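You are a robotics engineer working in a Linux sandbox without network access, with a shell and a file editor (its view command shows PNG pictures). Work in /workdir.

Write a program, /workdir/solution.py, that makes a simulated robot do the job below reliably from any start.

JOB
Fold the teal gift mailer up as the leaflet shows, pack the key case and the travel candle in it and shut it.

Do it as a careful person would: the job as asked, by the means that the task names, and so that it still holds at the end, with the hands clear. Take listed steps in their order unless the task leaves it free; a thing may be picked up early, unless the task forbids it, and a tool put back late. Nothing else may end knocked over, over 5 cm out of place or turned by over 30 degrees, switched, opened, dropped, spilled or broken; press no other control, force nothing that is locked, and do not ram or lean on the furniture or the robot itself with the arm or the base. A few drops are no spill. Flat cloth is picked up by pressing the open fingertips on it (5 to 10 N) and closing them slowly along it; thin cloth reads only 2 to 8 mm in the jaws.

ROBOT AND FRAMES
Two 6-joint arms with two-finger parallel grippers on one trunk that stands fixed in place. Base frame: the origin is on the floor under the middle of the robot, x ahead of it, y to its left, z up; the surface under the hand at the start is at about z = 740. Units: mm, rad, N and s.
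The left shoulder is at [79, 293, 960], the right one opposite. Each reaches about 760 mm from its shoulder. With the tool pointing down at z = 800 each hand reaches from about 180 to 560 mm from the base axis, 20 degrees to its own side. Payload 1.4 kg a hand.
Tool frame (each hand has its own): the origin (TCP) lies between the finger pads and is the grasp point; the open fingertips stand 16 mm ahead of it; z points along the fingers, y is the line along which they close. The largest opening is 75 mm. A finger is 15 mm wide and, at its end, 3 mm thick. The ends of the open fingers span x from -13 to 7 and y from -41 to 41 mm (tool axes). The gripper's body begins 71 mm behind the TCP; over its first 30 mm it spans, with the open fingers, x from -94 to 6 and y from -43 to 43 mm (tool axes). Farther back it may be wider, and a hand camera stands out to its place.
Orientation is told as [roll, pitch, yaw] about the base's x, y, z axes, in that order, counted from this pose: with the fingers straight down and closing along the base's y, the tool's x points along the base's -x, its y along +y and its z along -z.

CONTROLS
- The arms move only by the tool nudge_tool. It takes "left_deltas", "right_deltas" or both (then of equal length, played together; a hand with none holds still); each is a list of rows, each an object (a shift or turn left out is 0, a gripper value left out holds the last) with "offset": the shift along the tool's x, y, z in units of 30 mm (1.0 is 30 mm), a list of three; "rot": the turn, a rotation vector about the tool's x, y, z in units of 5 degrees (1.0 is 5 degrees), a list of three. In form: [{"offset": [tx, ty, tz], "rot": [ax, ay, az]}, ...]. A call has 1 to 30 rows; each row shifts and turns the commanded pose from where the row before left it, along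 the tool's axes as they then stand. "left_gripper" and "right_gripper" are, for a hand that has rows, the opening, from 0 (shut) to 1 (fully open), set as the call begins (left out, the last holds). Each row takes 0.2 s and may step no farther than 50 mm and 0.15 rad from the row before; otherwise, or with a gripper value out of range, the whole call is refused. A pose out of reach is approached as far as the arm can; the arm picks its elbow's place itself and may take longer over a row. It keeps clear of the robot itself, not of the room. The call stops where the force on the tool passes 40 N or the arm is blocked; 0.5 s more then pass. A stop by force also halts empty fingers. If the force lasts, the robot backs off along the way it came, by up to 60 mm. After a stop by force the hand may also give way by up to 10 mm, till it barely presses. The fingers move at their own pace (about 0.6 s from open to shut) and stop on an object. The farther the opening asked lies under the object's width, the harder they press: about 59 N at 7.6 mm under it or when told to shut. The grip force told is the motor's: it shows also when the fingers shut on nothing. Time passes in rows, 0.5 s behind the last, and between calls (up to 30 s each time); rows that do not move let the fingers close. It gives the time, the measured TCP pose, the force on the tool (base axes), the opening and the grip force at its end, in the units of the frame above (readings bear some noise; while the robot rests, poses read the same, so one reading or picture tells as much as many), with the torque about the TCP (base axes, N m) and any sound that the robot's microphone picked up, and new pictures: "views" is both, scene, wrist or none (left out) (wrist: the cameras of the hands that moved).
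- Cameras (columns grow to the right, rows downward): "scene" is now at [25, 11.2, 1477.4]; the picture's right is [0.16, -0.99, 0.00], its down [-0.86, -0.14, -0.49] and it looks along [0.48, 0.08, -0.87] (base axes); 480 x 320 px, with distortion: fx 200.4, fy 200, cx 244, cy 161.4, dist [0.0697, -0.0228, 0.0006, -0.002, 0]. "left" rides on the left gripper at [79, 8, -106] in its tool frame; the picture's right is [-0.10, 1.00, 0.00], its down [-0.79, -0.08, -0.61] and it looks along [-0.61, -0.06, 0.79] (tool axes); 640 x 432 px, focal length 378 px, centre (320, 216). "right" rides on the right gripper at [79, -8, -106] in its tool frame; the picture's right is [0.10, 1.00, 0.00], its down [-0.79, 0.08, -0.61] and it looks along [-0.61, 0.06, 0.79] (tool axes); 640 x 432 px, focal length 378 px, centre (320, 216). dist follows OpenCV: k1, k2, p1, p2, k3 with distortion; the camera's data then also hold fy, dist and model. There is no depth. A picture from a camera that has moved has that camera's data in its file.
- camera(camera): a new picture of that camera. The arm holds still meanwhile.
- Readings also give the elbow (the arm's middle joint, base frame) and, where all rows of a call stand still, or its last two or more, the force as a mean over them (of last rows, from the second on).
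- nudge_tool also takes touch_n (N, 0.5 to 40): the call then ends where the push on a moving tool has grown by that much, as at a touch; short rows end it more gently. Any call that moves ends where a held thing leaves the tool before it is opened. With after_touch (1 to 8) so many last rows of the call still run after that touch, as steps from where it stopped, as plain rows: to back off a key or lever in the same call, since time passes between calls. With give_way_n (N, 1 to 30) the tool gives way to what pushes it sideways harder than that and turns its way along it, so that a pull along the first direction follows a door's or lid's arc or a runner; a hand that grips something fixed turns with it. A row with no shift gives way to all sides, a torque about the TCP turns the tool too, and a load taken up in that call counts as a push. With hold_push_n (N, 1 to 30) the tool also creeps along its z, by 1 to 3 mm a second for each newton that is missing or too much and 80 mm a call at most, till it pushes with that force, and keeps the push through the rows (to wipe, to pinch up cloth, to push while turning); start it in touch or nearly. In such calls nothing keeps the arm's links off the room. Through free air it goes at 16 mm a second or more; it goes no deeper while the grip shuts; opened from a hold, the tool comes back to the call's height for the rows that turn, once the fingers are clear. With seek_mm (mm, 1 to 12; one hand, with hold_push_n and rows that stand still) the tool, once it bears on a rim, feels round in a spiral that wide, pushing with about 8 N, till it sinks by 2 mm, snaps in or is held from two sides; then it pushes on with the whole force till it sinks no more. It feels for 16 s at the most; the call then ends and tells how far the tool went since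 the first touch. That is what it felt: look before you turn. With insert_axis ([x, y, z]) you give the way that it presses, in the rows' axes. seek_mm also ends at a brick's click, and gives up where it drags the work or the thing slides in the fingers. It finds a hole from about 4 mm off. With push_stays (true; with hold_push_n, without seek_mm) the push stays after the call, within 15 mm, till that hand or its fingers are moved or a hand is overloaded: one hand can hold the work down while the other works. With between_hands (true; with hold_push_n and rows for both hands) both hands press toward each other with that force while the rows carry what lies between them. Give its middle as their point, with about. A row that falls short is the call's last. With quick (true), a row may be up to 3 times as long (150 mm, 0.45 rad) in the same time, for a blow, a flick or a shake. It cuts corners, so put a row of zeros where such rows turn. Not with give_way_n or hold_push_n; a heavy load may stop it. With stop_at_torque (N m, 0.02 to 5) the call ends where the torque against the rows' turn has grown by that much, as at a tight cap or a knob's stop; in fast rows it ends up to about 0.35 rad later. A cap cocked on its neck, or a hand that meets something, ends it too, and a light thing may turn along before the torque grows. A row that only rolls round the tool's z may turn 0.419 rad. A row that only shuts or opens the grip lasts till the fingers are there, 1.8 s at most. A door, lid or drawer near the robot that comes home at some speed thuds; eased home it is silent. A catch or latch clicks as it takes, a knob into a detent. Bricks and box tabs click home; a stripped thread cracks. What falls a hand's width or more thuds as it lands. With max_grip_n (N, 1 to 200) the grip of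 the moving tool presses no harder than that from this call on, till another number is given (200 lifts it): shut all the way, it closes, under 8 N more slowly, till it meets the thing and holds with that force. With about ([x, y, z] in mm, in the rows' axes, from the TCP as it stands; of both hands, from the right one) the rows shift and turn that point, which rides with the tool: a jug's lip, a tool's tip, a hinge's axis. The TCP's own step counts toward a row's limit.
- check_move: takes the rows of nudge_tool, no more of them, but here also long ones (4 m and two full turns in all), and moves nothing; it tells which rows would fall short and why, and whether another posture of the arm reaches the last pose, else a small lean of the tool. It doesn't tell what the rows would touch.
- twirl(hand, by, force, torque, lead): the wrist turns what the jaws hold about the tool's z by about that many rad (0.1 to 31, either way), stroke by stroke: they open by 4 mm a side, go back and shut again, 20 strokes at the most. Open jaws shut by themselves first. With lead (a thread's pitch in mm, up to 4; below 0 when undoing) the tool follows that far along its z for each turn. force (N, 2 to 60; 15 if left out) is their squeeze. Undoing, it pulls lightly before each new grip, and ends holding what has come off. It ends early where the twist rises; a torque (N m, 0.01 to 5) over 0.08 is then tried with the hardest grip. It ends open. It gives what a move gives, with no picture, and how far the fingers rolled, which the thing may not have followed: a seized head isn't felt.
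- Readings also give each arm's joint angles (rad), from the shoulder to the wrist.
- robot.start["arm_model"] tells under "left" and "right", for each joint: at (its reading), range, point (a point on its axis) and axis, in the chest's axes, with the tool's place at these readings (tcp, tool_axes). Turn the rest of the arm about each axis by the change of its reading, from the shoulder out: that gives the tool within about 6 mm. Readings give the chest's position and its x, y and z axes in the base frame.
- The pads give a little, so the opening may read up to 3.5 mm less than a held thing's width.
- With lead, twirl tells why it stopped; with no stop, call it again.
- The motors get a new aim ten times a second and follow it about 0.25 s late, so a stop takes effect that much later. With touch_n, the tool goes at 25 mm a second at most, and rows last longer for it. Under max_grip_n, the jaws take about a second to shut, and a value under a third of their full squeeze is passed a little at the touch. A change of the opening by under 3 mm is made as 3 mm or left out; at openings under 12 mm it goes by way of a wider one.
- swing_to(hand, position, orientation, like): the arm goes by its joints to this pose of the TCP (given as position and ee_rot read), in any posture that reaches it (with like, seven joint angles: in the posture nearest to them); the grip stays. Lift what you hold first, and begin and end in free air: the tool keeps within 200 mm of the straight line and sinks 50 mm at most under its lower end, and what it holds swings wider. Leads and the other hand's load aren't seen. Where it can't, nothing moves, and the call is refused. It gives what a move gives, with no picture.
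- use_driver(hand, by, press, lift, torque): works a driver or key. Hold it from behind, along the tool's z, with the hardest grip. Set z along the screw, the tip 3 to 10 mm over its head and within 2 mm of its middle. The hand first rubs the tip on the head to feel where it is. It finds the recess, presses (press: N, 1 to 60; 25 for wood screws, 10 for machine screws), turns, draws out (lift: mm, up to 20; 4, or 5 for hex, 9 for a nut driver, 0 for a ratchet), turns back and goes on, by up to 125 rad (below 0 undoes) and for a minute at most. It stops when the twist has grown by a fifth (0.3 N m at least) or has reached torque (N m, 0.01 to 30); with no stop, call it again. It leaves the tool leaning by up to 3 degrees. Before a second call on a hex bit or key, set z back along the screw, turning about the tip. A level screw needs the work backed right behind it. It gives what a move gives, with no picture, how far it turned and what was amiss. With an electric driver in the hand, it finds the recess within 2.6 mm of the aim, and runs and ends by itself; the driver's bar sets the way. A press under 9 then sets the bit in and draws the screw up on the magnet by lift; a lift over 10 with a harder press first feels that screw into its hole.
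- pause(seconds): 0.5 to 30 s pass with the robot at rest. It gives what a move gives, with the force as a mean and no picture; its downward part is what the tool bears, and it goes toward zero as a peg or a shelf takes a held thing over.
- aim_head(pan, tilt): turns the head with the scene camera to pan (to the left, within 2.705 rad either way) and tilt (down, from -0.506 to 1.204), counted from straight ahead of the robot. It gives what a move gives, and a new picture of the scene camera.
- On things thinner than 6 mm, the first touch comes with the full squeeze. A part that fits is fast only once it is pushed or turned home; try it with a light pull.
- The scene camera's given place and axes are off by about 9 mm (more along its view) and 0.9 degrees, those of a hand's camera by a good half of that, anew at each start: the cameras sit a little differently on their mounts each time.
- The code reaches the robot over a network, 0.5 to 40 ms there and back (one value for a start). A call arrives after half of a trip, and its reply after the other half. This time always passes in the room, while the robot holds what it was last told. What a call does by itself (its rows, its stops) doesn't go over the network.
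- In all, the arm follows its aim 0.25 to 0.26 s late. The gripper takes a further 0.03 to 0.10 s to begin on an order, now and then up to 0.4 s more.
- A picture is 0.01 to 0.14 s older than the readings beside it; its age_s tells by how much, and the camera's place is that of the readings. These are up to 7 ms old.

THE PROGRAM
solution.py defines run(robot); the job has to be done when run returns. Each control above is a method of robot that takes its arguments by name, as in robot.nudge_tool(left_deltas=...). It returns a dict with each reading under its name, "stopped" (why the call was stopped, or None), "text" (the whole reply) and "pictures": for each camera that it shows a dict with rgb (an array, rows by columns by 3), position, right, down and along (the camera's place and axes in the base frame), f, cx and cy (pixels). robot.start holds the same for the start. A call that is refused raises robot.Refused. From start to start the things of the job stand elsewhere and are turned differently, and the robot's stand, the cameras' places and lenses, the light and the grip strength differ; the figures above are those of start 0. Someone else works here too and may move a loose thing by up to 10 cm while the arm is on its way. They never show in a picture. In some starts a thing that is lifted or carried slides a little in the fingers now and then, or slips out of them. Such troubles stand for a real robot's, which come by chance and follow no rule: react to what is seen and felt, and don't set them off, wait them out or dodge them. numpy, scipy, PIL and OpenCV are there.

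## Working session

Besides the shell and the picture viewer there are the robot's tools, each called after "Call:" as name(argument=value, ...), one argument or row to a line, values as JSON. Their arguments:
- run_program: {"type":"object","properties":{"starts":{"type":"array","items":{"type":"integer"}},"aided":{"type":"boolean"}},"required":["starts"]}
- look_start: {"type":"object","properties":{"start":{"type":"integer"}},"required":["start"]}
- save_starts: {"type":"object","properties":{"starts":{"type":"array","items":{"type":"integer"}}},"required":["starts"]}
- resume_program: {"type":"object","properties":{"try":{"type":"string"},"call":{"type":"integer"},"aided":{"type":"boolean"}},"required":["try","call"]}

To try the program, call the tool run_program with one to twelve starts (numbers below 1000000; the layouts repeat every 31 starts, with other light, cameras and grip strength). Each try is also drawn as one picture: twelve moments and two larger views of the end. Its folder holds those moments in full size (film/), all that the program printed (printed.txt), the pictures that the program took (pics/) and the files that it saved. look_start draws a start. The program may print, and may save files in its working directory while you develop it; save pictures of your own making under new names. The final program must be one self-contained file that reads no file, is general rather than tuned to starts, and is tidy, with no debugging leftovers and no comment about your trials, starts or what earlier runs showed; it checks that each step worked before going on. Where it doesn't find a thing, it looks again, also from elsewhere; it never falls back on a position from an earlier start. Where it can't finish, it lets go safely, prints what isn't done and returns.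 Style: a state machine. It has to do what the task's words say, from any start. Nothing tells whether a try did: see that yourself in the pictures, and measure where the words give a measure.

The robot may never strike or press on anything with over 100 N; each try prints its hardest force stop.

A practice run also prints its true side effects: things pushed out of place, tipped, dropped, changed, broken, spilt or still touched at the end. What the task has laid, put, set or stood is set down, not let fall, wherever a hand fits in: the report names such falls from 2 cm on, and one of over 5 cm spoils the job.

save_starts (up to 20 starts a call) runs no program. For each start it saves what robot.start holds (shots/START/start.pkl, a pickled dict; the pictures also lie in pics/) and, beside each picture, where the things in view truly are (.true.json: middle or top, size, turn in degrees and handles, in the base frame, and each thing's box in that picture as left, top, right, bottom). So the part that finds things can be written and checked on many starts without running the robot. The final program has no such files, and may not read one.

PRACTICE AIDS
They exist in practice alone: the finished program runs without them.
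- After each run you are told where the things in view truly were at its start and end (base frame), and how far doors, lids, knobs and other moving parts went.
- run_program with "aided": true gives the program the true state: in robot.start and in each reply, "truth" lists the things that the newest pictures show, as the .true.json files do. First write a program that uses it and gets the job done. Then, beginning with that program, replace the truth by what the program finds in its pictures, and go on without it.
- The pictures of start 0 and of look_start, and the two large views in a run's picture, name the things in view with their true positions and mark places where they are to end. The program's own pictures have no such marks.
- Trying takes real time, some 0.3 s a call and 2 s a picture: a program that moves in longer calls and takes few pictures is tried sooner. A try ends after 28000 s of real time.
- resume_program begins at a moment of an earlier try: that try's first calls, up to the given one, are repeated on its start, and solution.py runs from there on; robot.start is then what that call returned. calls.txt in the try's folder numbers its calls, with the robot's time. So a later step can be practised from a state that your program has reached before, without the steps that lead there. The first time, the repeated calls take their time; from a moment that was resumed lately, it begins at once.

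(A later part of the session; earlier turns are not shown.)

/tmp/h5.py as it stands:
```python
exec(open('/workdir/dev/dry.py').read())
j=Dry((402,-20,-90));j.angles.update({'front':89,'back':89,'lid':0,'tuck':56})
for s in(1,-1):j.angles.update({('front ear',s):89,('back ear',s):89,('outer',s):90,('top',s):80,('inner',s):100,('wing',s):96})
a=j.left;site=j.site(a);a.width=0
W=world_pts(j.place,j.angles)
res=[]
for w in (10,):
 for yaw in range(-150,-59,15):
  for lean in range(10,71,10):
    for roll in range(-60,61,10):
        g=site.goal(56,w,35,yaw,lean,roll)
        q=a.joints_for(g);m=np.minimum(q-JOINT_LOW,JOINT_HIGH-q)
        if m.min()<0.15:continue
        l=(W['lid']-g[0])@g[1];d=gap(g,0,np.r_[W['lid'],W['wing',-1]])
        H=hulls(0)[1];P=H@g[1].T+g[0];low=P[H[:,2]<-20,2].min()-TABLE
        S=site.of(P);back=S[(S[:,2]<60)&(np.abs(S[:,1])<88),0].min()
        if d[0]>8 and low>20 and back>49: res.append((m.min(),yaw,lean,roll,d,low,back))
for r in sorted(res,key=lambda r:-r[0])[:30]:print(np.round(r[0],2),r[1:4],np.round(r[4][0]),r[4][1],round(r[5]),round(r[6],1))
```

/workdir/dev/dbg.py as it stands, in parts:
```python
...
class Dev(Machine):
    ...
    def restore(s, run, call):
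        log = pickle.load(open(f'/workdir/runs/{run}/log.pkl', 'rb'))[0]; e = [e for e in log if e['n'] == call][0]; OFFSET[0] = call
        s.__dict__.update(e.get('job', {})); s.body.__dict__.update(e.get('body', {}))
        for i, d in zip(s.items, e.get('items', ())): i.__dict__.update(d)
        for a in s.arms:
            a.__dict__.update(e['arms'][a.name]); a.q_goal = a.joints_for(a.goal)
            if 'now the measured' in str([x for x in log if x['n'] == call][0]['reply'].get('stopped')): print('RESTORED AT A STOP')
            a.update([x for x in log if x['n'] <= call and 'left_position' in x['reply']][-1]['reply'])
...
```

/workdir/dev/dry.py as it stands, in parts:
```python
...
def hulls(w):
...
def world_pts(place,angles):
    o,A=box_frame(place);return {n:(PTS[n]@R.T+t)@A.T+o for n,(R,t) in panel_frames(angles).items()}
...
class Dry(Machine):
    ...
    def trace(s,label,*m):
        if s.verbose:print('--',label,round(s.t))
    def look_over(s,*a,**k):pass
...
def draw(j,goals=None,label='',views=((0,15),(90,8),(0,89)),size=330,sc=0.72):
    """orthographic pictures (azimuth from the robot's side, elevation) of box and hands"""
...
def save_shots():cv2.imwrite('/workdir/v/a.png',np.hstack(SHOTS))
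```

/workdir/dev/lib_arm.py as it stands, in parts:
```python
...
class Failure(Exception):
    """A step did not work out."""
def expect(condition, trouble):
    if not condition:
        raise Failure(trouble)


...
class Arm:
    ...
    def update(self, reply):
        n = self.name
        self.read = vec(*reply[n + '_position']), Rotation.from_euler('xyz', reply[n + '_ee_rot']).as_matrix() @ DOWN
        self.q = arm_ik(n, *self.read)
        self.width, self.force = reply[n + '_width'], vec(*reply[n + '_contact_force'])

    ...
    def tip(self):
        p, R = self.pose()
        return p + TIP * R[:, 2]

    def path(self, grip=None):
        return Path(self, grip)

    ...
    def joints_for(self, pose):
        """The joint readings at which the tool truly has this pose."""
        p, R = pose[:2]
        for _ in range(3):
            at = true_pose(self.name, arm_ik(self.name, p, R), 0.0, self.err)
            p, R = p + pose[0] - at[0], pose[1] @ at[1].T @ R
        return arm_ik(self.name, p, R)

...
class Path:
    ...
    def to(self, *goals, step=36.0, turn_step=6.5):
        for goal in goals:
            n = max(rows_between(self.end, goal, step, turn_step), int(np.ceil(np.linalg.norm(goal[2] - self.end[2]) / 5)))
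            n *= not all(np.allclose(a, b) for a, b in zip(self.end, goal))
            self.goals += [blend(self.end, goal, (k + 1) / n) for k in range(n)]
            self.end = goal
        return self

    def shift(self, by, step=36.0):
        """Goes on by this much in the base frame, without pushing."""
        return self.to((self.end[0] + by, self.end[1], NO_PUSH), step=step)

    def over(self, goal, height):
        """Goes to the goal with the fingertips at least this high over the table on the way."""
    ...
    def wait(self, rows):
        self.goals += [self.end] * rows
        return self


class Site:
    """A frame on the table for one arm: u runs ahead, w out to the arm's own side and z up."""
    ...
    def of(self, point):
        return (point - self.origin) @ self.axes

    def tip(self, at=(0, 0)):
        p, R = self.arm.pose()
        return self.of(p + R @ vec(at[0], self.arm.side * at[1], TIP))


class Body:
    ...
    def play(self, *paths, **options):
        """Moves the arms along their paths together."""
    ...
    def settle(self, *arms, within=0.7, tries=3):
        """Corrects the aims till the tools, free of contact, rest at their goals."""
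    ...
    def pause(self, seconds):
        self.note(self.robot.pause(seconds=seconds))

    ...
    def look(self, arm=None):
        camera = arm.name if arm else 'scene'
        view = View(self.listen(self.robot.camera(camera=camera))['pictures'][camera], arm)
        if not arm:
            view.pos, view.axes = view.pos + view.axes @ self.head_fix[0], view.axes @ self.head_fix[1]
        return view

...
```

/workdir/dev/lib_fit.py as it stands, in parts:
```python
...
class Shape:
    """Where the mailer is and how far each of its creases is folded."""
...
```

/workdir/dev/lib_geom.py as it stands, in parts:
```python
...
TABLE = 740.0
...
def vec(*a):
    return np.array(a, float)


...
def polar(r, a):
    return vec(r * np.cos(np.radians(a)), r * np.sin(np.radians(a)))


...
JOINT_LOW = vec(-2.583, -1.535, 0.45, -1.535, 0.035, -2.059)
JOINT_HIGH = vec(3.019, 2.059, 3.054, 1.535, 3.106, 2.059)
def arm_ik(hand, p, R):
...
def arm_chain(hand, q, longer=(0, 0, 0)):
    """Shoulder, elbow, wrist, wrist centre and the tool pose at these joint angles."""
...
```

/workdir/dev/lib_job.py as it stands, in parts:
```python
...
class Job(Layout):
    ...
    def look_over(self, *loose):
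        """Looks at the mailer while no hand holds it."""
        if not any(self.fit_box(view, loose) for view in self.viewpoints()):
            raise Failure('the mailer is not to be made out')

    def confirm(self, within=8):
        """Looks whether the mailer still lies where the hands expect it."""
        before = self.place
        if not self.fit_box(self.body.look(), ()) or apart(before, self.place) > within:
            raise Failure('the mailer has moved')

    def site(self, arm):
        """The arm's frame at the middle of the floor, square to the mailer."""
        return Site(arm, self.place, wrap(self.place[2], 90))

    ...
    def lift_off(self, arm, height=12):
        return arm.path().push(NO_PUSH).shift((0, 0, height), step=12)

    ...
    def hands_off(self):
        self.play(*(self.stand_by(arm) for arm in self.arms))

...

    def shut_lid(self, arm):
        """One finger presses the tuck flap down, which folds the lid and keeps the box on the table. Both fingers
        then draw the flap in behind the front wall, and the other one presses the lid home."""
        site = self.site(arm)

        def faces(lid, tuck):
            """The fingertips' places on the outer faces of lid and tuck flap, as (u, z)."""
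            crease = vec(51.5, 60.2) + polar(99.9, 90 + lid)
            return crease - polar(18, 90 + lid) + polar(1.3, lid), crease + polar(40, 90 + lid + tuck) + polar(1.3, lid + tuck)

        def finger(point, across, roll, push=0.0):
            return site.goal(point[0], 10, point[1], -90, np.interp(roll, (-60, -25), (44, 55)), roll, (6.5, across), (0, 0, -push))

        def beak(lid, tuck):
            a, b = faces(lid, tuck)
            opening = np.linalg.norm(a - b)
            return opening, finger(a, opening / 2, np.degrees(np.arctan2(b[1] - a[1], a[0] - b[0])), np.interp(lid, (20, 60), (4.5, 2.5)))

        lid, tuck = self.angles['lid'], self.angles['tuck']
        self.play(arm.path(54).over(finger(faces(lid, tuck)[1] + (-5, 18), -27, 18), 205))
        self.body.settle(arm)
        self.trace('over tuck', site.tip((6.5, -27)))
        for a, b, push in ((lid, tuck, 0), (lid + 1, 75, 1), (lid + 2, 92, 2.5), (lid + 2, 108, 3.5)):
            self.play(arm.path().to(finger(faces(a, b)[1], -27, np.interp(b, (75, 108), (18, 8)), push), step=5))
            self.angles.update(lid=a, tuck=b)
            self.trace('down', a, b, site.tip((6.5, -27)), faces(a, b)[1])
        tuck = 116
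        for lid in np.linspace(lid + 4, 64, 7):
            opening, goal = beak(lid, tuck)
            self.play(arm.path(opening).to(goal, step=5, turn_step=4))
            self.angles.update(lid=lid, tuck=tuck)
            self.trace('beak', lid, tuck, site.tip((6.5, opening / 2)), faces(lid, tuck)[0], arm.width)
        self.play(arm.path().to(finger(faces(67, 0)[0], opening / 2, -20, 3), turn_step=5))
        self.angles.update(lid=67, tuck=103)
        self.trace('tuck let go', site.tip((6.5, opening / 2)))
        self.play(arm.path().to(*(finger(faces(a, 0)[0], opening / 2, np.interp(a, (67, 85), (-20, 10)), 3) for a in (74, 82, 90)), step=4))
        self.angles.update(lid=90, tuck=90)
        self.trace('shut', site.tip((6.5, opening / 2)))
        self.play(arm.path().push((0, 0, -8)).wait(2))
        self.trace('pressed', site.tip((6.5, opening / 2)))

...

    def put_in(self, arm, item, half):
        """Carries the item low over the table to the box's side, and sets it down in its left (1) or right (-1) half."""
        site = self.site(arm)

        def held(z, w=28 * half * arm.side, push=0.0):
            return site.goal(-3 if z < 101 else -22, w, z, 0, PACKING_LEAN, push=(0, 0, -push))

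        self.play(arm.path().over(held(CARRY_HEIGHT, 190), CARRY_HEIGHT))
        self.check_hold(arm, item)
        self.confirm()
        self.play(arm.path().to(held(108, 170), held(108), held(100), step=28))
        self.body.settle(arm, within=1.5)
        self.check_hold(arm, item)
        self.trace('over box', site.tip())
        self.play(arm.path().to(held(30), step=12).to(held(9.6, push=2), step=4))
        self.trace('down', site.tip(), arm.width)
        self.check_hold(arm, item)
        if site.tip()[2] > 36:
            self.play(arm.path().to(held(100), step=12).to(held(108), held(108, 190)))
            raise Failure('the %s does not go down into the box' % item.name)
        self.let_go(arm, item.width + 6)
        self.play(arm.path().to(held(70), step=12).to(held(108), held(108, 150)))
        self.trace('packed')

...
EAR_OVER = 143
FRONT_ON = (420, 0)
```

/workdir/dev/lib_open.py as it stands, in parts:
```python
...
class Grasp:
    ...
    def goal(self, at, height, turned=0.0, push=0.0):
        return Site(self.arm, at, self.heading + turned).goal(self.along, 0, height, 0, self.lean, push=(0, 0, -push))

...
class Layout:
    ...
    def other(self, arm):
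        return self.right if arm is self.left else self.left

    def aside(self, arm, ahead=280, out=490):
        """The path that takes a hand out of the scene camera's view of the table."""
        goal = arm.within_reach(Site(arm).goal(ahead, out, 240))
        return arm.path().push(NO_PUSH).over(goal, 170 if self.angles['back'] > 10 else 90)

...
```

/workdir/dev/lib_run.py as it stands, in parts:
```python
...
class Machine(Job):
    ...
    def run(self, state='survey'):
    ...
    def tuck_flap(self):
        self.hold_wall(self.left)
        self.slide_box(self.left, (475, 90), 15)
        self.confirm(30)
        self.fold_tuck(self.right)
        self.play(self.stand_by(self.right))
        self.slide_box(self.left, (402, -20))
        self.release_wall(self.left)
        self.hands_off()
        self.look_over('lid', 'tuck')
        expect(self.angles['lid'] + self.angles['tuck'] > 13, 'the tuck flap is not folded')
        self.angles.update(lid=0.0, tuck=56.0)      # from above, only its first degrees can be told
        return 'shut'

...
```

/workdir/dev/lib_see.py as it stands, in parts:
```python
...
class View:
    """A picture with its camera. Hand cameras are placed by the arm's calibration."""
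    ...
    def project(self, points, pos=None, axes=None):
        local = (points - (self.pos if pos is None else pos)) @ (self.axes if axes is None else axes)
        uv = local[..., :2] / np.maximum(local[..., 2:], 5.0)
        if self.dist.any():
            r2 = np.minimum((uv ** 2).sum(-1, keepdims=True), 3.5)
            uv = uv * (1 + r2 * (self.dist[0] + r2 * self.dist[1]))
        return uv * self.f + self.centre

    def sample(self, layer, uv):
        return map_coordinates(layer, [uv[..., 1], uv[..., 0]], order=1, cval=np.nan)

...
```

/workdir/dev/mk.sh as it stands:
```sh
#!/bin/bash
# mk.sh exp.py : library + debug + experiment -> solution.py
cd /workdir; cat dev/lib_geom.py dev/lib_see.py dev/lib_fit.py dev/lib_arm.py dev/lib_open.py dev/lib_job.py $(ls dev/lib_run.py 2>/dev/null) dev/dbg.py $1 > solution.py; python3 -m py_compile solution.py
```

```bash
cd /workdir; sed -i 's/if d\[0\]>8 and low>20 and back>49:/if d[0]>-5 and low>15 and back>42:/; s/m.min()<0.15/m.min()<0.05/' /tmp/h5.py; python3 /tmp/h5.py
```

```text
0.36 (-60, 40, 60) -3.0 rail 19 49.8
0.09 (-60, 30, 50) -4.0 rail 35 50.2
```

```bash
cd /workdir; cat > /tmp/h5.py <<'E'
exec(open('/workdir/dev/dry.py').read())
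for place,lid in (((402,-20,-90),0),((402,-20,-90),30),((402,40,-90),30),((402,0,-60),30),((402,0,-45),30)):
 j=Dry(place);j.angles.update({'front':89,'back':89,'lid':lid,'tuck':110})
 for s in(1,-1):j.angles.update({('front ear',s):89,('back ear',s):89,('outer',s):90,('top',s):80,('inner',s):100,('wing',s):96})
 a=j.left;site=Site(a,j.place,j.place[2]+90);a.width=0
 W=world_pts(j.place,j.angles);print(place,lid)
 B=np.concatenate([W[n] for n in('lid',('wing',-1),'back',('outer',-1))])
 for w in (10,30):
  res=[]
  for yaw in range(-135,1,15):
   for lean in range(0,86,10):
    for roll in range(0,81,10):
        g=site.goal(57,w,45,yaw,lean,roll)
        q=a.joints_for(g);m=np.minimum(q-JOINT_LOW,JOINT_HIGH-q)
        p=arm_chain('left',arm_ik('left',*g[:2]))[-1][0]
        if m.min()<0.1 or np.linalg.norm(p-g[0])>1:continue
        H=hulls(0)[1];P=H@g[1].T+g[0];low=P[H[:,2]<-20,2].min()-TABLE
        l=(B-g[0])@g[1];d=[(l@e[:,:3].T+e[:,3]).max(1).min() for e in hulls(0)[0]]
        if low>18 and min(d[1],d[3])>0: res.append((min(d[4:]),m.min(),yaw,lean,roll,min(d[:4]),low))
  for r in sorted(res,key=lambda r:-r[0])[:4]:print('  w',w,np.round(r,2).tolist())
E
python3 /tmp/h5.py
```

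```text
(402, -20, -90) 0
  w 10 [5.71, 0.15, -30.0, 10.0, 70.0, -0.6, 25.48]
  w 10 [5.61, 0.32, -15.0, 0.0, 70.0, -0.44, 26.35]
  w 10 [3.95, 0.49, -15.0, 0.0, 60.0, -0.26, 39.56]
  w 10 [2.46, 0.23, -60.0, 40.0, 70.0, -0.7, 19.28]
  w 30 [6.85, 0.11, -30.0, 10.0, 70.0, -0.4, 25.48]
  w 30 [6.2, 0.19, -60.0, 40.0, 70.0, 0.39, 19.28]
  w 30 [5.75, 0.31, -15.0, 0.0, 70.0, -0.68, 26.35]
  w 30 [3.44, 0.49, -15.0, 0.0, 60.0, -0.7, 39.56]
(402, -20, -90) 30
  w 10 [15.39, 0.32, -45.0, 20.0, 50.0, 0.05, 48.5]
  w 10 [14.27, 0.43, -30.0, 10.0, 50.0, -0.06, 51.32]
  w 10 [13.57, 0.33, -30.0, 10.0, 60.0, -0.32, 38.3]
  w 10 [12.96, 0.15, -30.0, 10.0, 70.0, -0.6, 25.48]
  w 30 [15.61, 0.37, -45.0, 20.0, 50.0, -0.62, 48.5]
  w 30 [14.86, 0.55, -30.0, 10.0, 40.0, -1.01, 64.14]
  w 30 [14.76, 0.53, -15.0, 0.0, 40.0, -1.14, 66.08]
  w 30 [14.29, 0.48, -30.0, 10.0, 50.0, -0.56, 51.32]
(402, 40, -90) 30
  w 10 [15.39, 0.4, -45.0, 20.0, 50.0, 0.05, 48.5]
  w 10 [14.45, 0.21, -60.0, 30.0, 50.0, 0.14, 44.57]
  w 10 [14.27, 0.51, -30.0, 10.0, 50.0, -0.06, 51.32]
  w 10 [13.57, 0.36, -30.0, 10.0, 60.0, -0.32, 38.3]
  w 30 [16.51, 0.22, -30.0, 0.0, 30.0, -0.15, 72.2]
  w 30 [15.61, 0.36, -45.0, 20.0, 50.0, -0.62, 48.5]
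  w 30 [14.86, 0.58, -30.0, 10.0, 40.0, -1.01, 64.14]
  w 30 [14.76, 0.57, -15.0, 0.0, 40.0, -1.14, 66.08]
(402, 0, -60) 30
  w 10 [32.44, 0.27, -75.0, 20.0, 60.0, 2.44, 36.1]
  w 10 [31.31, 0.27, -60.0, 10.0, 70.0, 2.14, 25.48]
  w 10 [30.99, 0.48, -60.0, 10.0, 60.0, 2.22, 38.3]
  w 10 [30.21, 0.24, -90.0, 40.0, 70.0, 1.95, 19.28]
  w 30 [32.42, 0.29, -75.0, 20.0, 60.0, 2.15, 36.1]
  w 30 [31.55, 0.26, -60.0, 10.0, 70.0, 1.42, 25.48]
  w 30 [31.44, 0.12, -60.0, 0.0, 50.0, 1.71, 52.94]
  w 30 [31.12, 0.49, -60.0, 10.0, 60.0, 1.24, 38.3]
(402, 0, -45) 30
  w 10 [41.75, 0.12, -135.0, 50.0, 40.0, 2.52, 26.34]
  w 10 [40.92, 0.32, -90.0, 20.0, 60.0, 3.37, 36.1]
  w 10 [40.8, 0.11, -120.0, 40.0, 50.0, 2.71, 39.66]
  w 10 [40.77, 0.31, -75.0, 10.0, 70.0, 2.94, 25.48]
  w 30 [45.11, 0.18, -135.0, 50.0, 40.0, 3.02, 26.34]
  w 30 [44.3, 0.19, -120.0, 40.0, 50.0, 2.95, 39.66]
  w 30 [43.83, 0.12, -105.0, 30.0, 60.0, 2.79, 33.05]
  w 30 [41.41, 0.37, -90.0, 20.0, 60.0, 2.29, 36.1]
```

```bash
cd /workdir; cp -r dev dev_ctx7_backup; python3 - <<'E'
import re
s=open('dev/lib_job.py').read()
a=s.index('    def shut_lid(self, arm):');b=s.index('    def put_in(self')
new='''    def shut_lid(self, arm):
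        """One finger presses the tuck flap down. Both fingers then take lid and flap between them and draw the flap in
        behind the front wall, while the other hand backs the box. The finger on the lid presses it home."""
        site, holder = self.site(arm), self.other(arm)

        def faces(lid, tuck):
            """The fingertips' places on the outer faces of lid and tuck flap, as (u, z)."""
            crease = vec(51.5, 60.2) + polar(99.9, 90 + lid)
            return crease - polar(DEPTH, 90 + lid) + polar(1.3, lid), \\
                crease + polar(np.interp(tuck, (108, 124), (40, 43)), 90 + lid + tuck) + polar(1.3, lid + tuck)

        def finger(point, across, roll, push):
            return site.goal(point[0], 10, point[1], -90, np.interp(roll, (-60, -25), (44, 55)), roll, (6.5, across), (push[0], 0, push[1]))

        def backing(lid):
            return holder.path(0).over(self.site(holder).goal(53.3 + max(0, 30 - lid), 15, 45, -45, 20, 50, (6.5, 0)), 40)

        lid, tuck = self.angles['lid'], self.angles['tuck']
        self.play(arm.path(54).over(finger(faces(lid, tuck)[1] + polar(19, 45 + lid + tuck), -27, 18 - lid, (0, 0)), 205),
                  holder.path(0).over(self.site(holder).goal(90, 130, 60, -45, 20, 50), 130))
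        self.play(backing(lid))
        self.body.settle(arm)
        self.trace('over tuck', site.tip((6.5, -27)))
        for give, tuck, roll, push in ((0, tuck, 18, 0), (3, 75, 18, 1), (5, 92, 13, 2.5), (6, 108, 8, 3.5)):
            self.play(arm.path().to(finger(faces(lid + give, tuck)[1], -27, roll - lid, polar(push, lid - 90)), step=5))
            self.angles.update(lid=lid + give, tuck=tuck)
            self.trace('down', lid + give, tuck, site.tip((6.5, -27)), faces(lid + give, tuck)[1])
        for lid in np.linspace(min(lid + 8, 56), 64, 7):
            a, b = faces(lid, TUCK_IN)
            opening, push = np.linalg.norm(a - b), polar(RADIAL, lid - 90) - polar(1.5, lid)
            self.play(arm.path(opening).to(finger(a, opening / 2, np.degrees(np.arctan2(b[1] - a[1], a[0] - b[0])), push), step=5, turn_step=4),
                      backing(lid))
            self.angles.update(lid=lid, tuck=TUCK_IN)
            self.trace('beak', lid, site.tip((6.5, opening / 2)), a, arm.width, self.site(holder).tip((6.5, 0)))
        self.play(arm.path().to(finger(faces(67, 0)[0], opening / 2, -20, (0, -3)), turn_step=5))
        self.angles.update(lid=67, tuck=103)
        self.trace('tuck let go', site.tip((6.5, opening / 2)))
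        self.play(arm.path().to(*(finger(faces(a, 0)[0], opening / 2, np.interp(a, (67, 85), (-20, 10)), (0, -3)) for a in (74, 82, 90)), step=4),
                  holder.path().shift(self.site(holder).axes @ (25, 100, 30)))
        self.angles.update(lid=90, tuck=90)
        self.trace('shut', site.tip((6.5, opening / 2)))
        self.play(arm.path().push((0, 0, -8)).wait(2))
        self.trace('pressed', site.tip((6.5, opening / 2)))

    def lid_angle(self, arm):
        """How far the lid is folded down, from its slope as the hand's camera sees it from the side."""
        site, heights = self.site(arm), np.arange(30, 150, 0.5)
        self.play(arm.path(75).over(site.goal(0, 270, 100, -90, 35), 150))
        view = self.body.look(arm)
        columns = site.origin + np.array([[(u, -80, z) for z in heights] for u in (-10, 40)]) @ site.axes.T
        teal = view.sample(cv2.blur(view.hue, (3, 3)), view.project(columns)) > 0.3
        expect(teal.any(1).all(), 'the mailer is not to be seen from the side')
        front, back = (heights[column].max() for column in teal)
        self.trace('profile', front, back)
        return np.degrees(np.arctan2(50, front - back))

'''
s=s[:a]+new+s[b:]
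s=s.replace("FRONT_ON = (420, 0)","FRONT_ON = (420, 0)\nDEPTH = 25\nTUCK_IN = 124\nRADIAL = 4.0")
open('dev/lib_job.py','w').write(s)
E
cat > /tmp/h6.py <<'E'
exec(open('/workdir/dev/dry.py').read())
for lid in (0,49):
 j=Dry((402,-20,-90));j.angles.update({'front':89,'back':89,'lid':lid,'tuck':56})
 for s in(1,-1):j.angles.update({('front ear',s):89,('back ear',s):89,('outer',s):90,('top',s):80,('inner',s):100,('wing',s):96})
 j.hands_off()
 def tr(l,*m):
    print('--',l)
    if lid==0 and (l in('over tuck','tuck let go') or l=='beak' and m[0] in(8,36,64)):draw(j,label=l)
 j.trace=tr
 j.shut_lid(j.right)
 j.play(j.lift_off(j.right, 30));j.play(*(j.aside(arm) for arm in j.arms))
save_shots()
E
python3 /tmp/h6.py
```

```text
   n=3 L | R
   n=15 R | L JOINT3 -0.20@9
   n=3 L JOINT3 -0.20@2 | HANDS 67@2 wr 318
-- over tuck
   n=4 R tu:tip -1@3 | HANDS 56@3 wr 307
-- down
   n=4 R li:tip 3@3 tu:tip -4@3 | HANDS 49@3 wr 304
-- down
   n=3 R li:tip 5@2 tu:tip -3@2 | HANDS 48@2 wr 305
-- down
   n=2 R li:tip 7@0 tu:tip -3@1 | HANDS 43@1 wr 307
-- down
   n=4 R li:fing -5@3 tu:fing -5@3 | L JOINT3 -0.20@0 | HANDS 44@0 wr 308
-- beak
   n=3 R li:fing -6@0 tu:fing -6@0 | L JOINT3 0.02@0 | HANDS 47@0 wr 320
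-- beak
   n=3 R li:fing -6@0 tu:fing -6@0 | L ba:tip 2@0 li:tip 3@0 | HANDS 47@0 wr 329
-- beak
   n=3 R li:fing -6@0 tu:fing -6@0 | L ba:tip 0@0 li:tip 1@0 | HANDS 47@0 wr 341
-- beak
   n=3 R li:fing -5@0 tu:fing -5@0 | L ba:tip 0@0 li:tip 1@0 | HANDS 48@0 wr 353
-- beak
   n=3 R li:fing -4@0 tu:fing -4@0 | L ba:tip 0@0 li:tip 1@0 | HANDS 49@0 wr 366
-- beak
   n=3 R JOINT4 0.10@2 fr:tip 3@2 li:fing -4@0 tu:fing -4@0 | L ba:tip 0@0 li:tip 1@0 | HANDS 55@0 wr 378
-- beak
   n=9 R fr:tip 4@0 li:tip -3@8 tu:fing 1@0 | HANDS 56@8 wr 348
-- tuck let go
   n=8 R li:fing -6@7 tu:rail -2@7 wR:rail 6@7 | L JOINT3 -0.20@2 ba:tip 5@0 li:tip 5@0
-- shut
   n=3 R li:tip -0@0
-- pressed
   n=5 R li:tip -0@0
   n=16 L JOINT4 0.06@3 | R JOINT4 0.14@15
   n=3 L | R
   n=19 R | L JOINT3 -0.20@9
   n=3 L ba:tip 0@2 li:tip 1@2
-- over tuck
   n=4 R tu:tip -0@3
-- down
   n=4 R li:tip 4@3 tu:tip -4@3 | HANDS 61@3 wr 368
-- down
   n=3 R li:tip 5@2 tu:tip -2@2 | HANDS 53@2 wr 367
-- down
   n=2 R tu:tip -3@1 | HANDS 50@1 wr 366
-- down
   n=4 R li:tip -3@3 tu:tip -3@3 | L ba:tip 0@0 li:tip 1@0 | HANDS 50@0 wr 368
-- beak
   n=1 R li:tip -3@0 tu:fing -3@0 | L ba:tip 0@0 li:tip 1@0 | HANDS 55@0 wr 378
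-- beak
   n=1 R li:tip -3@0 tu:tip -3@0 | L ba:tip 0@0 li:tip 1@0 | HANDS 56@0 wr 379
-- beak
   n=1 R li:tip -3@0 tu:tip -3@0 | L ba:tip 0@0 li:tip 1@0 | HANDS 57@0 wr 381
-- beak
   n=1 R fr:fing 7@0 li:tip -3@0 tu:tip -3@0 | L ba:tip 0@0 li:tip 1@0 | HANDS 58@0 wr 383
-- beak
   n=1 R fr:fing 5@0 li:tip -3@0 tu:tip -3@0 | L ba:tip 0@0 li:tip 1@0 | HANDS 59@0 wr 385
-- beak
   n=1 R JOINT4 0.10@0 fr:tip 3@0 li:tip -3@0 tu:tip -3@0 | L ba:tip 0@0 li:tip 1@0 | HANDS 61@0 wr 386
-- beak
   n=9 R fr:tip 4@0 li:tip -3@8 tu:fing 1@0 | HANDS 56@8 wr 348
-- tuck let go
   n=8 R li:fing -6@7 tu:rail -2@7 wR:rail 6@7 | L JOINT3 -0.20@2 ba:tip 5@0 li:tip 5@0
-- shut
   n=3 R li:tip -0@0
-- pressed
   n=5 R li:tip -0@0
   n=16 L JOINT4 0.06@3 | R JOINT4 0.14@15
```

View /workdir/v/a.png

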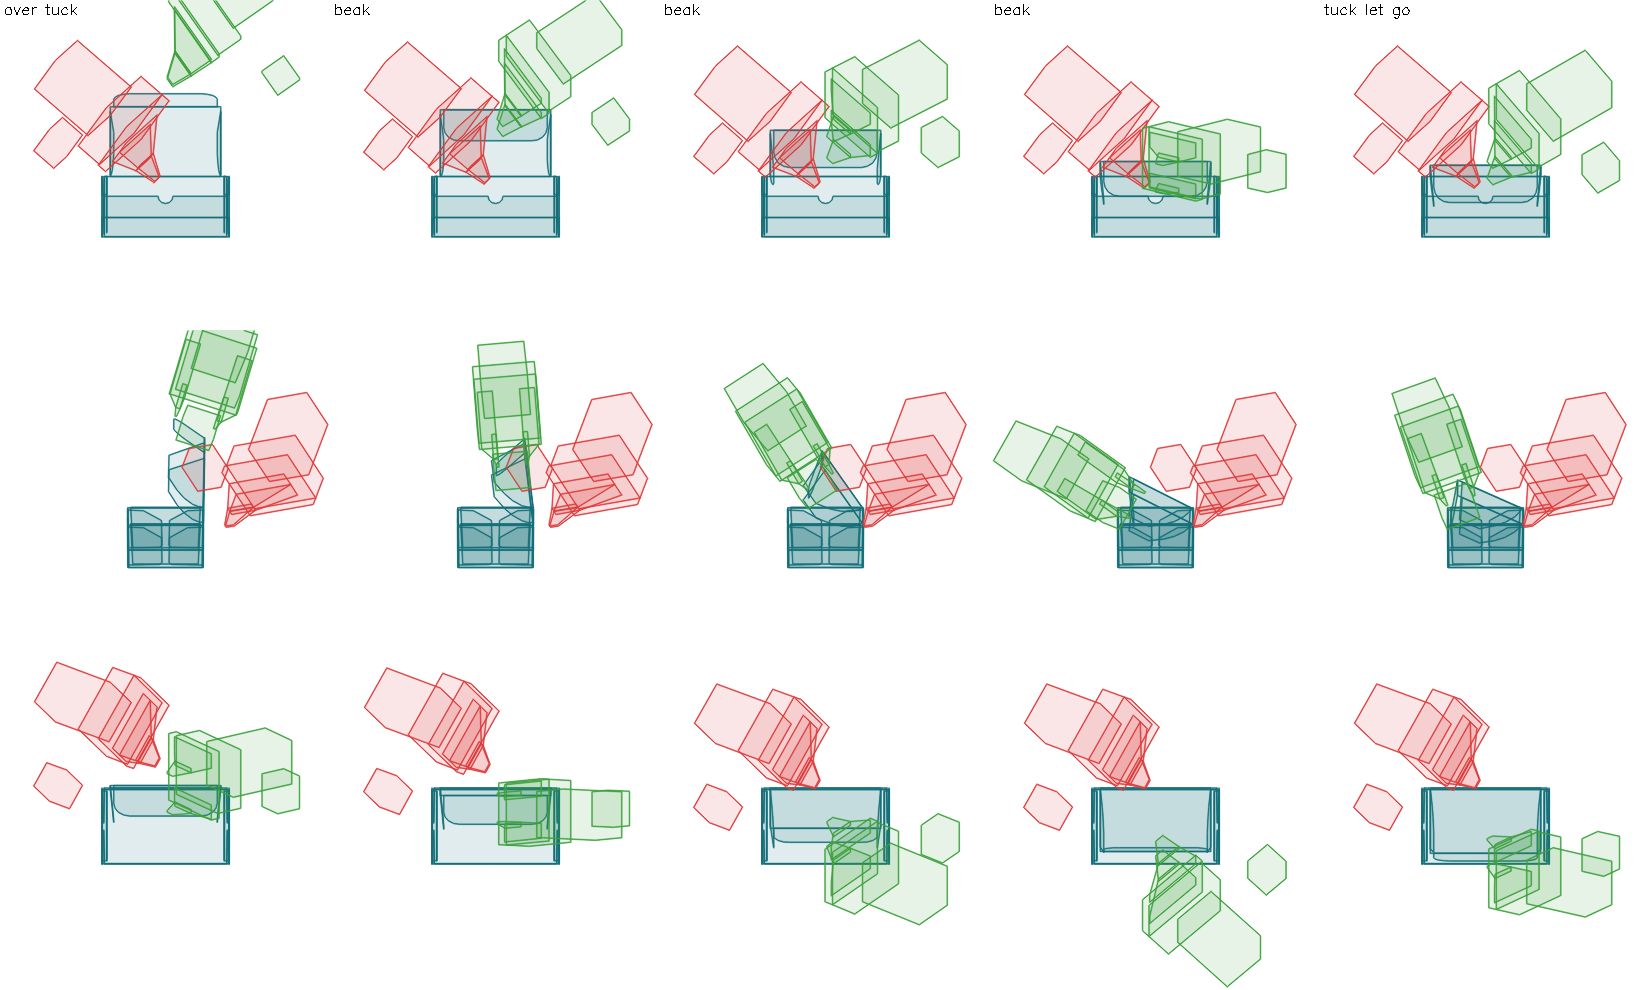

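```bash
cd /workdir; python3 - <<'E'
s=open('dev/lib_job.py').read()
s=s.replace('''            return holder.path(0).over(self.site(holder).goal(53.3 + max(0, 30 - lid), 15, 45, -45, 20, 50, (6.5, 0)), 40)
''','''            u, w = np.interp(lid, (24, 34), (61, 53.3)), np.interp(lid, (8, 34), (115, 18))
            return self.site(holder).goal(u, w, 38, -35, 14, 50, (6.5, 0))
''')
s=s.replace('''                  holder.path(0).over(self.site(holder).goal(90, 130, 60, -45, 20, 50), 130))
        self.play(backing(lid))
''','''                  holder.path(0).to(self.site(holder).goal(55, 170, 60, -35, 14, 50), backing(0), backing(min(lid, 24)), backing(lid)))
''')
s=s.replace("                      backing(lid))\n","                      holder.path().to(backing(lid)))\n")
s=s.replace("holder.path().shift(self.site(holder).axes @ (25, 100, 30)))","holder.path().to(backing(24), backing(0)).shift(self.site(holder).axes @ (0, 70, 30)))")
open('dev/lib_job.py','w').write(s)
E
python3 /tmp/h6.py
```

```text
   n=3 L | R
   n=15 R | L
-- over tuck
   n=4 R tu:tip -1@3
-- down
   n=4 R li:tip 3@3 tu:tip -4@3
-- down
   n=3 R li:tip 5@2 tu:tip -3@2
-- down
   n=2 R li:tip 7@0 tu:tip -3@1
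-- down
   n=4 R li:fing -5@3 tu:fing -5@3 | L
-- beak
   n=3 R li:fing -6@0 tu:fing -6@0 | L ba:tip 5@0 oL:tip 6@0 beL:tip 6@0
-- beak
   n=3 R li:fing -6@0 tu:fing -6@0 | L ba:tip 4@0 li:tip 5@0 | HANDS 68@0 wr 357
-- beak
   n=3 R li:fing -6@0 tu:fing -6@0 | L ba:tip -0@1 li:tip 1@1 | HANDS 52@2 wr 344
-- beak
   n=3 R li:fing -5@0 tu:fing -5@0 | L ba:tip -0@0 li:tip 1@0 | HANDS 50@2 wr 356
-- beak
   n=3 R li:fing -4@0 tu:fing -4@0 | L ba:tip -0@0 li:tip 1@0 | HANDS 48@2 wr 367
-- beak
   n=3 R JOINT4 0.10@2 fr:tip 3@2 li:fing -4@0 tu:fing -4@0 | L ba:tip -0@0 li:tip 1@0 | HANDS 49@0 wr 379
-- beak
   n=9 R fr:tip 4@0 li:tip -3@8 tu:fing 1@0 | HANDS 53@7 wr 350
-- tuck let go
   n=8 R li:fing -6@7 tu:rail -2@7 wR:rail 6@7 | L JOINT4 0.11@6 ba:tip 2@0 li:tip 4@0 oL:tip 5@2 beL:tip 5@2 | HANDS 68@0 wr 360
-- shut
   n=3 R li:tip -0@0
-- pressed
   n=5 R li:tip -0@0
   n=16 L JOINT4 0.05@6 | R JOINT4 0.14@15
   n=3 L | R
   n=19 R | L ba:tip -0@15 li:tip 1@15 oL:tip 5@11 beL:tip 5@11
-- over tuck
   n=4 R tu:tip -0@3
-- down
   n=4 R li:tip 4@3 tu:tip -4@3 | HANDS 64@3 wr 370
-- down
   n=3 R li:tip 5@2 tu:tip -2@2 | HANDS 56@2 wr 369
-- down
   n=2 R tu:tip -3@1 | HANDS 51@1 wr 368
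-- down
   n=4 R li:tip -3@3 tu:tip -3@3 | L ba:tip -0@0 li:tip 1@0 | HANDS 48@3 wr 370
-- beak
   n=1 R li:tip -3@0 tu:fing -3@0 | L ba:tip -0@0 li:tip 1@0 | HANDS 48@0 wr 378
-- beak
   n=1 R li:tip -3@0 tu:tip -3@0 | L ba:tip -0@0 li:tip 1@0 | HANDS 50@0 wr 380
-- beak
   n=1 R li:tip -3@0 tu:tip -3@0 | L ba:tip -0@0 li:tip 1@0 | HANDS 51@0 wr 381
-- beak
   n=1 R fr:fing 7@0 li:tip -3@0 tu:tip -3@0 | L ba:tip -0@0 li:tip 1@0 | HANDS 52@0 wr 383
-- beak
   n=1 R fr:fing 5@0 li:tip -3@0 tu:tip -3@0 | L ba:tip -0@0 li:tip 1@0 | HANDS 53@0 wr 385
-- beak
   n=1 R JOINT4 0.10@0 fr:tip 3@0 li:tip -3@0 tu:tip -3@0 | L ba:tip -0@0 li:tip 1@0 | HANDS 55@0 wr 386
-- beak
   n=9 R fr:tip 4@0 li:tip -3@8 tu:fing 1@0 | HANDS 53@7 wr 350
-- tuck let go
   n=8 R li:fing -6@7 tu:rail -2@7 wR:rail 6@7 | L JOINT4 0.11@6 ba:tip 2@0 li:tip 4@0 oL:tip 5@2 beL:tip 5@2 | HANDS 68@0 wr 360
-- shut
   n=3 R li:tip -0@0
-- pressed
   n=5 R li:tip -0@0
   n=16 L JOINT4 0.05@6 | R JOINT4 0.14@15
```

```bash
cd /workdir; cat > /tmp/a6.py <<'E'
exec(open('/workdir/dev/dry.py').read())
ims=[]
for s in (12,15):
    L,P=pickle.load(open(f'/workdir/runs/073_start{s}/log.pkl','rb'))
    T=open(f'/workdir/runs/073_start{s}/trace.txt').read().split('\n');k=[i for i,t in enumerate(T) if 'profile' in t][0];n=int(T[k].split()[0])
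    p=[p for p in P if p['n']==n][0];e=L[p['log']]
    j=Dry(e['job']['place']);a=j.right;a.__dict__.update(e['arms']['right']);v=View(p,a);site=j.site(a)
    im=(255*(p['rgb']/255.)**0.7).astype('uint8')[...,::-1].copy()
    for u in(-70,-35,0,35):
        for z in range(0,211,10):
            uv=v.project(site.origin+site.axes@vec(u,80,z));cv2.circle(im,tuple(int(x) for x in uv),1,(0,0,255) if z%50 else(0,255,255),-1)
    ims.append(im[::-1,::-1]);print(site.of(v.pos))
cv2.imwrite('/workdir/v/a.png',np.hstack(ims))
E
python3 /tmp/a6.py
```

```text
[  7.8 400.4 157.5]
[  7.4 407.6 153.8]
```

View /workdir/v/a.png

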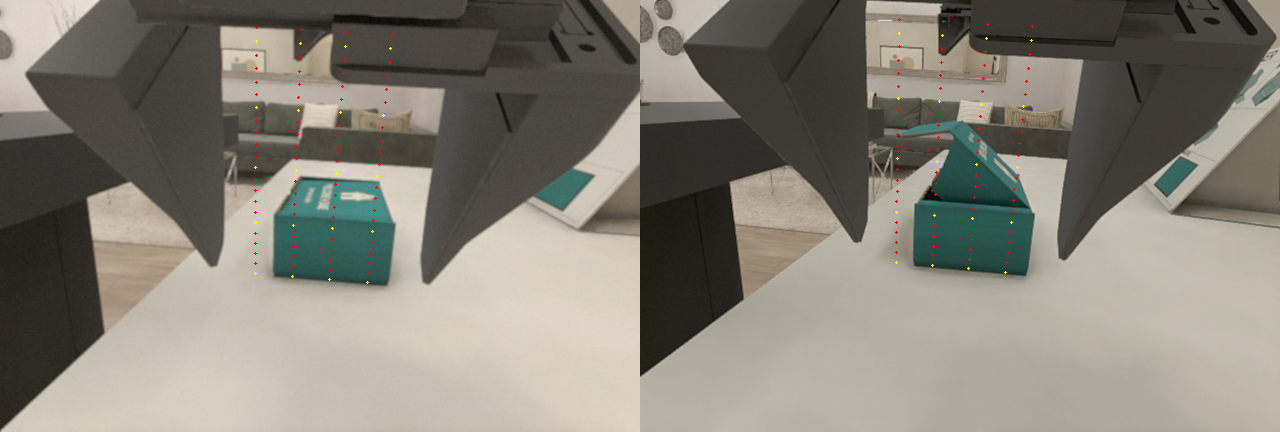

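```bash
cd /workdir; python3 - <<'E'
s=open('dev/lib_job.py').read()
a=s.index('    def lid_angle(self, arm):');b=s.index('    def put_in(self')
s=s[:a]+s[b:]
s=s.replace('''            raise Failure('the mailer is not to be made out')
''','''            raise Failure('the mailer is not to be made out')
        if 'lid' in loose:
            self.play(self.right.path(75).over(self.site(self.right).goal(-20, 270, 135, -85, 50), 150))
            angles, share = lid_from_side(self.body.look(self.right), Shape(self.place, self.angles))
            self.trace('side view', angles, share)
            expect(share > 0.7, 'the mailer is not to be made out from the side')
            self.angles.update(angles)
''')
open('dev/lib_job.py','w').write(s)
s=open('dev/lib_fit.py').read()
s+='''

def lid_from_side(view, shape):
    """The angles of lid and tuck flap that fit the mailer's profile best, and the share of that profile which is teal."""
    def match(lid, tuck):
        mask = Shape(shape.place, {**shape.angles, 'lid': lid, 'tuck': tuck}).mask(view)[8:-8, 8:-8].astype(np.float32)
        x, y, w, h = cv2.boundingRect(mask.astype(np.uint8))
        score = cv2.matchTemplate(vote[y:y + h + 16, x:x + w + 16], mask[y:y + h, x:x + w], cv2.TM_CCORR).max()
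        return score, {'lid': lid, 'tuck': tuck}, (score / mask.sum() + 1) / 2

    vote = np.where(view.hue > 0.3, 1, -1).astype(np.float32)
    options = [(lid, tuck) for lid in range(-12, 63, 3) for tuck in range(0, 81, 8)] + [(lid, 179 - lid) for lid in range(66, 91, 2)]
    return max((match(*option) for option in options), key=lambda result: result[0])[1:]
'''
open('dev/lib_fit.py','w').write(s)
s=open('dev/lib_run.py').read()
a=s.index("        expect(self.angles['lid'] + self.angles['tuck'] > 13")
s=s[:a]+'''        expect(self.angles['tuck'] > 35, 'the tuck flap is not folded')
        return 'shut'

    def shut(self):
        self.shut_lid(self.right)
        self.play(self.lift_off(self.right, 30))
        self.play(*(self.aside(arm) for arm in self.arms))
        self.look_over('lid')
        self.play(self.aside(self.right))
        expect(self.angles['lid'] > 85, 'the lid is not shut')
        return 'done'
'''
open('dev/lib_run.py','w').write(s)
E
cat > /tmp/a7.py <<'E'
exec(open('/workdir/dev/dry.py').read())
import time
for s in (12,13,15,16,17,18):
    L,P=pickle.load(open(f'/workdir/runs/073_start{s}/log.pkl','rb'))
    T=open(f'/workdir/runs/073_start{s}/trace.txt').read().split('\n');k=[i for i,t in enumerate(T) if 'profile' in t][0];n=int(T[k].split()[0])
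    p=[p for p in P if p['n']==n][0];e=L[p['log']]
    j=Dry(e['job']['place']);a=j.right;a.__dict__.update(e['arms']['right']);v=View(p,a);t=time.time()
    print(s,lid_from_side(v,Shape(j.place,e['job']['angles'])),round(time.time()-t,1),[x for x in T[k].split() if x[:3] in('li=','tu=')])
for pl in ((402,-20,-90),(475,90,-90),(420,0,-100),(380,-40,-80)):
    j=Dry(pl);g=j.site(j.right).goal(-20, 270, 135, -85, 50);q=j.right.joints_for(g);print(np.minimum(q-JOINT_LOW,JOINT_HIGH-q).round(2).tolist())
E
python3 /tmp/a7.py
```

```text
12 ({'lid': 90, 'tuck': 89}, np.float32(0.87657154)) 0.6 ['li=91']
13 ({'lid': 90, 'tuck': 89}, np.float32(0.9043202)) 0.8 ['li=92']
15 ({'lid': 51, 'tuck': 48}, np.float32(0.9283191)) 0.6 ['li=49', 'tu=51']
16 ({'lid': 86, 'tuck': 93}, np.float32(0.9135771)) 0.8 ['li=82', 'tu=97']
17 ({'lid': 86, 'tuck': 93}, np.float32(0.91849554)) 0.6 ['li=82', 'tu=97']
18 ({'lid': 90, 'tuck': 89}, np.float32(0.90156794)) 0.6 ['li=92']
[2.27, 1.68, 1.18, 0.39, 0.69, 0.15]
[2.61, 1.58, 1.27, 0.73, 0.67, 0.66]
[2.33, 1.66, 0.85, 0.72, 0.66, 0.5]
[2.26, 1.46, 1.1, 0.1, 0.76, -0.11]
```

```bash
cd /workdir; cat > /tmp/a8.py <<'E'
exec(open('/workdir/dev/dry.py').read())
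ims=[]
for s in (12,13,16,17):
    L,P=pickle.load(open(f'/workdir/runs/073_start{s}/log.pkl','rb'))
    T=open(f'/workdir/runs/073_start{s}/trace.txt').read().split('\n');k=[i for i,t in enumerate(T) if 'profile' in t][0];n=int(T[k].split()[0])
    p=[p for p in P if p['n']==n][0];e=L[p['log']]
    j=Dry(e['job']['place']);a=j.right;a.__dict__.update(e['arms']['right']);view=View(p,a);shape=Shape(j.place,e['job']['angles'])
    for th in (0.3,0.2):
        vote = np.where(view.hue > th, 1, -1).astype(np.float32);out=[]
        for lid in range(76,93,2):
            mask = Shape(shape.place, {**shape.angles, 'lid': lid, 'tuck': 179-lid}).mask(view)[8:-8, 8:-8].astype(np.float32)
            out.append(cv2.matchTemplate(vote,mask,cv2.TM_CCORR).max())
        print(s,th,(np.array(out)-max(out)).round())
    m=Shape(shape.place, {**shape.angles, 'lid': 82 if s>15 else 90, 'tuck': 97}).mask(view)
    x,y,w,h=cv2.boundingRect(m);im=(255*(p['rgb']/255.)**0.7).astype('uint8')[...,::-1][y-12:y+h+12,x-12:x+w+12];im=cv2.resize(im,None,fx=3,fy=3,interpolation=0)
    c,_=cv2.findContours(cv2.resize(m[y-12:y+h+12,x-12:x+w+12],None,fx=3,fy=3,interpolation=0),0,1);cv2.drawContours(im,c,-1,(0,0,255),1)
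    hu=cv2.cvtColor(cv2.resize((np.clip(view.hue,0,1)*255).astype('uint8')[y-12:y+h+12,x-12:x+w+12],None,fx=3,fy=3,interpolation=0),cv2.COLOR_GRAY2BGR)
    ims.append(cv2.resize(np.vstack([im,hu])[::-1,::-1],(400,760)))
cv2.imwrite('/workdir/v/a.png',np.hstack(ims))
E
python3 /tmp/a8.py
```

```text
12 0.3 [-945. -795. -642. -486. -376. -218.  -53.   -4.    0.]
12 0.2 [-945. -795. -642. -486. -376. -218.  -53.   -4.    0.]
13 0.3 [-960. -806. -696. -537. -388. -272. -104.   -6.    0.]
13 0.2 [-956. -802. -692. -533. -384. -268. -100.   -2.    0.]
16 0.3 [-644. -531. -384. -220. -100.    0.  -46.  -89.  -95.]
16 0.2 [-620. -507. -358. -188.  -82.    0.  -64. -109. -115.]
17 0.3 [-642. -477. -317. -196.  -36.    0.  -61. -126. -132.]
17 0.2 [-600. -431. -269. -148.  -18.    0.  -79. -148. -154.]
```

View /workdir/v/a.png

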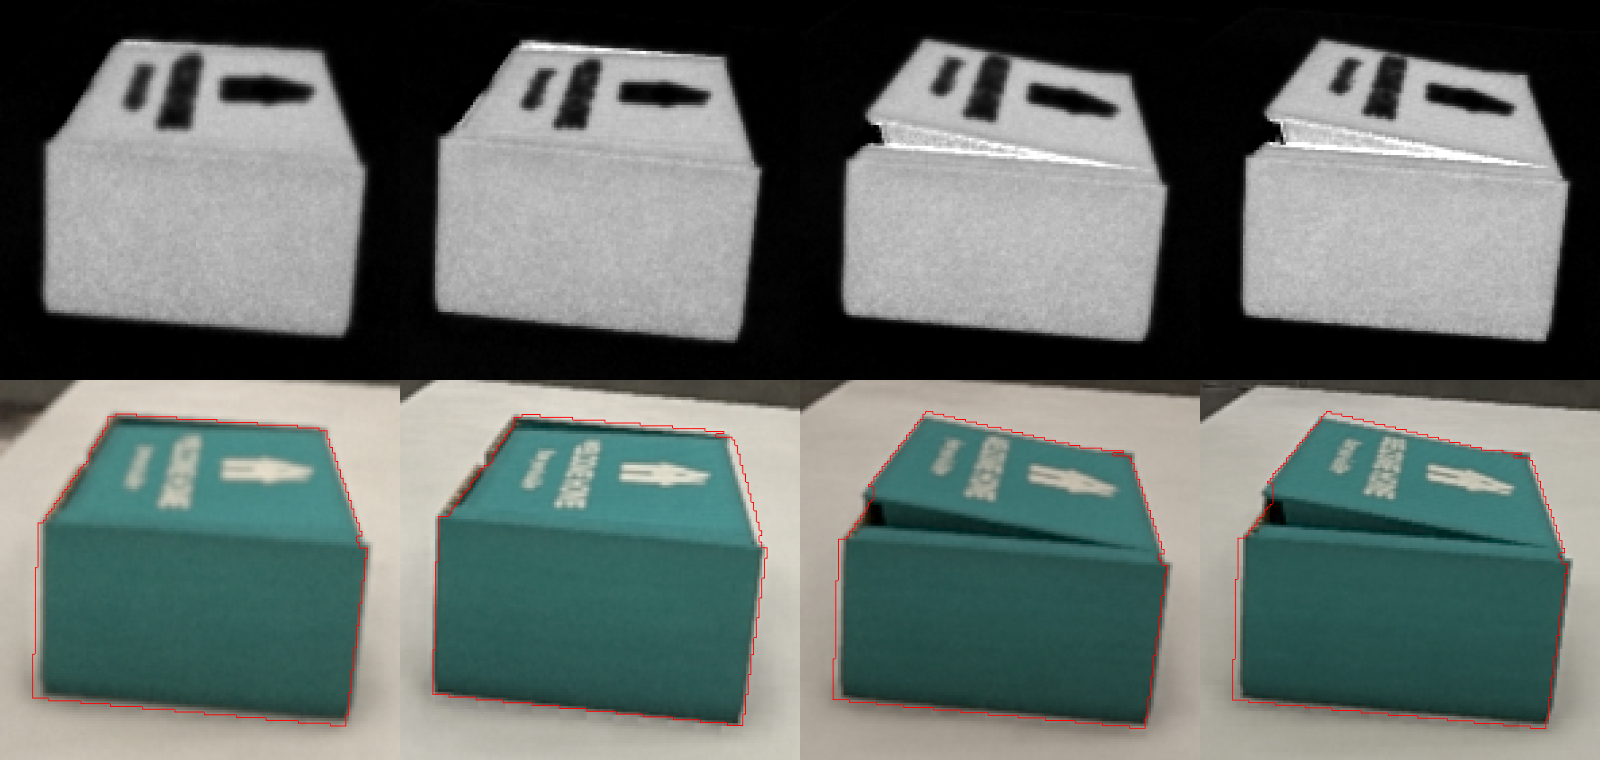

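```bash
cd /workdir; python3 - <<'E'
s=open('dev/lib_fit.py').read()
s=s.replace('''        mask = Shape(shape.place, {**shape.angles, 'lid': lid, 'tuck': tuck}).mask(view)[8:-8, 8:-8].astype(np.float32)
        x, y, w, h = cv2.boundingRect(mask.astype(np.uint8))
        score = cv2.matchTemplate(vote[y:y + h + 16, x:x + w + 16], mask[y:y + h, x:x + w], cv2.TM_CCORR).max()
        return score, {'lid': lid, 'tuck': tuck}, (score / mask.sum() + 1) / 2
''','''        angles = {'lid': lid, 'tuck': tuck}
        mask = cv2.erode(Shape(shape.place, {**shape.angles, **angles}).mask(view), None)[8:-8, 8:-8]
        x, y, w, h = cv2.boundingRect(mask)
        score = cv2.matchTemplate(vote[y:y + h + 16, x:x + w + 16], mask[y:y + h, x:x + w].astype(np.float32), cv2.TM_CCORR).max()
        return score, angles, (score / mask.sum() + 1) / 2
''')
open('dev/lib_fit.py','w').write(s)
s=open('dev/lib_job.py').read()
s=s.replace("goal(-20, 270, 135, -85, 50)","goal(-55, 270, 135, -76, 50)")
open('dev/lib_job.py','w').write(s)
E
sed -i 's/goal(-20, 270, 135, -85, 50)/goal(-55, 270, 135, -76, 50)/' /tmp/a7.py; python3 /tmp/a7.py
cat > dev/x.py <<'E'
def experiment(j):
    j.restore('073_start15',315); j.only=('li','tu','wL','wR','ba')
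    j.look_over('lid')
    j.run('shut')
    j.body.pause(30); j.body.look(); j.trace('later')
E
dev/mk.sh dev/x.py
```

```text
12 ({'lid': 90, 'tuck': 89}, np.float64(0.9127279164453885)) 0.7 ['li=91']
13 ({'lid': 90, 'tuck': 89}, np.float64(0.9404145077720207)) 0.9 ['li=92']
15 ({'lid': 51, 'tuck': 48}, np.float64(0.9611740953564218)) 0.9 ['li=49', 'tu=51']
16 ({'lid': 84, 'tuck': 95}, np.float64(0.9349143610013175)) 0.8 ['li=82', 'tu=97']
17 ({'lid': 84, 'tuck': 95}, np.float64(0.9397279145858446)) 0.6 ['li=82', 'tu=97']
18 ({'lid': 90, 'tuck': 89}, np.float64(0.9345200254291164)) 0.6 ['li=92']
[2.23, 1.71, 0.91, 0.57, 0.67, 0.31]
[2.62, 1.79, 1.0, 1.03, 0.71, 0.91]
[2.32, 1.41, 0.6, 0.91, 0.68, 0.73]
[2.19, 1.65, 1.22, 0.28, 0.72, 0.01]
```

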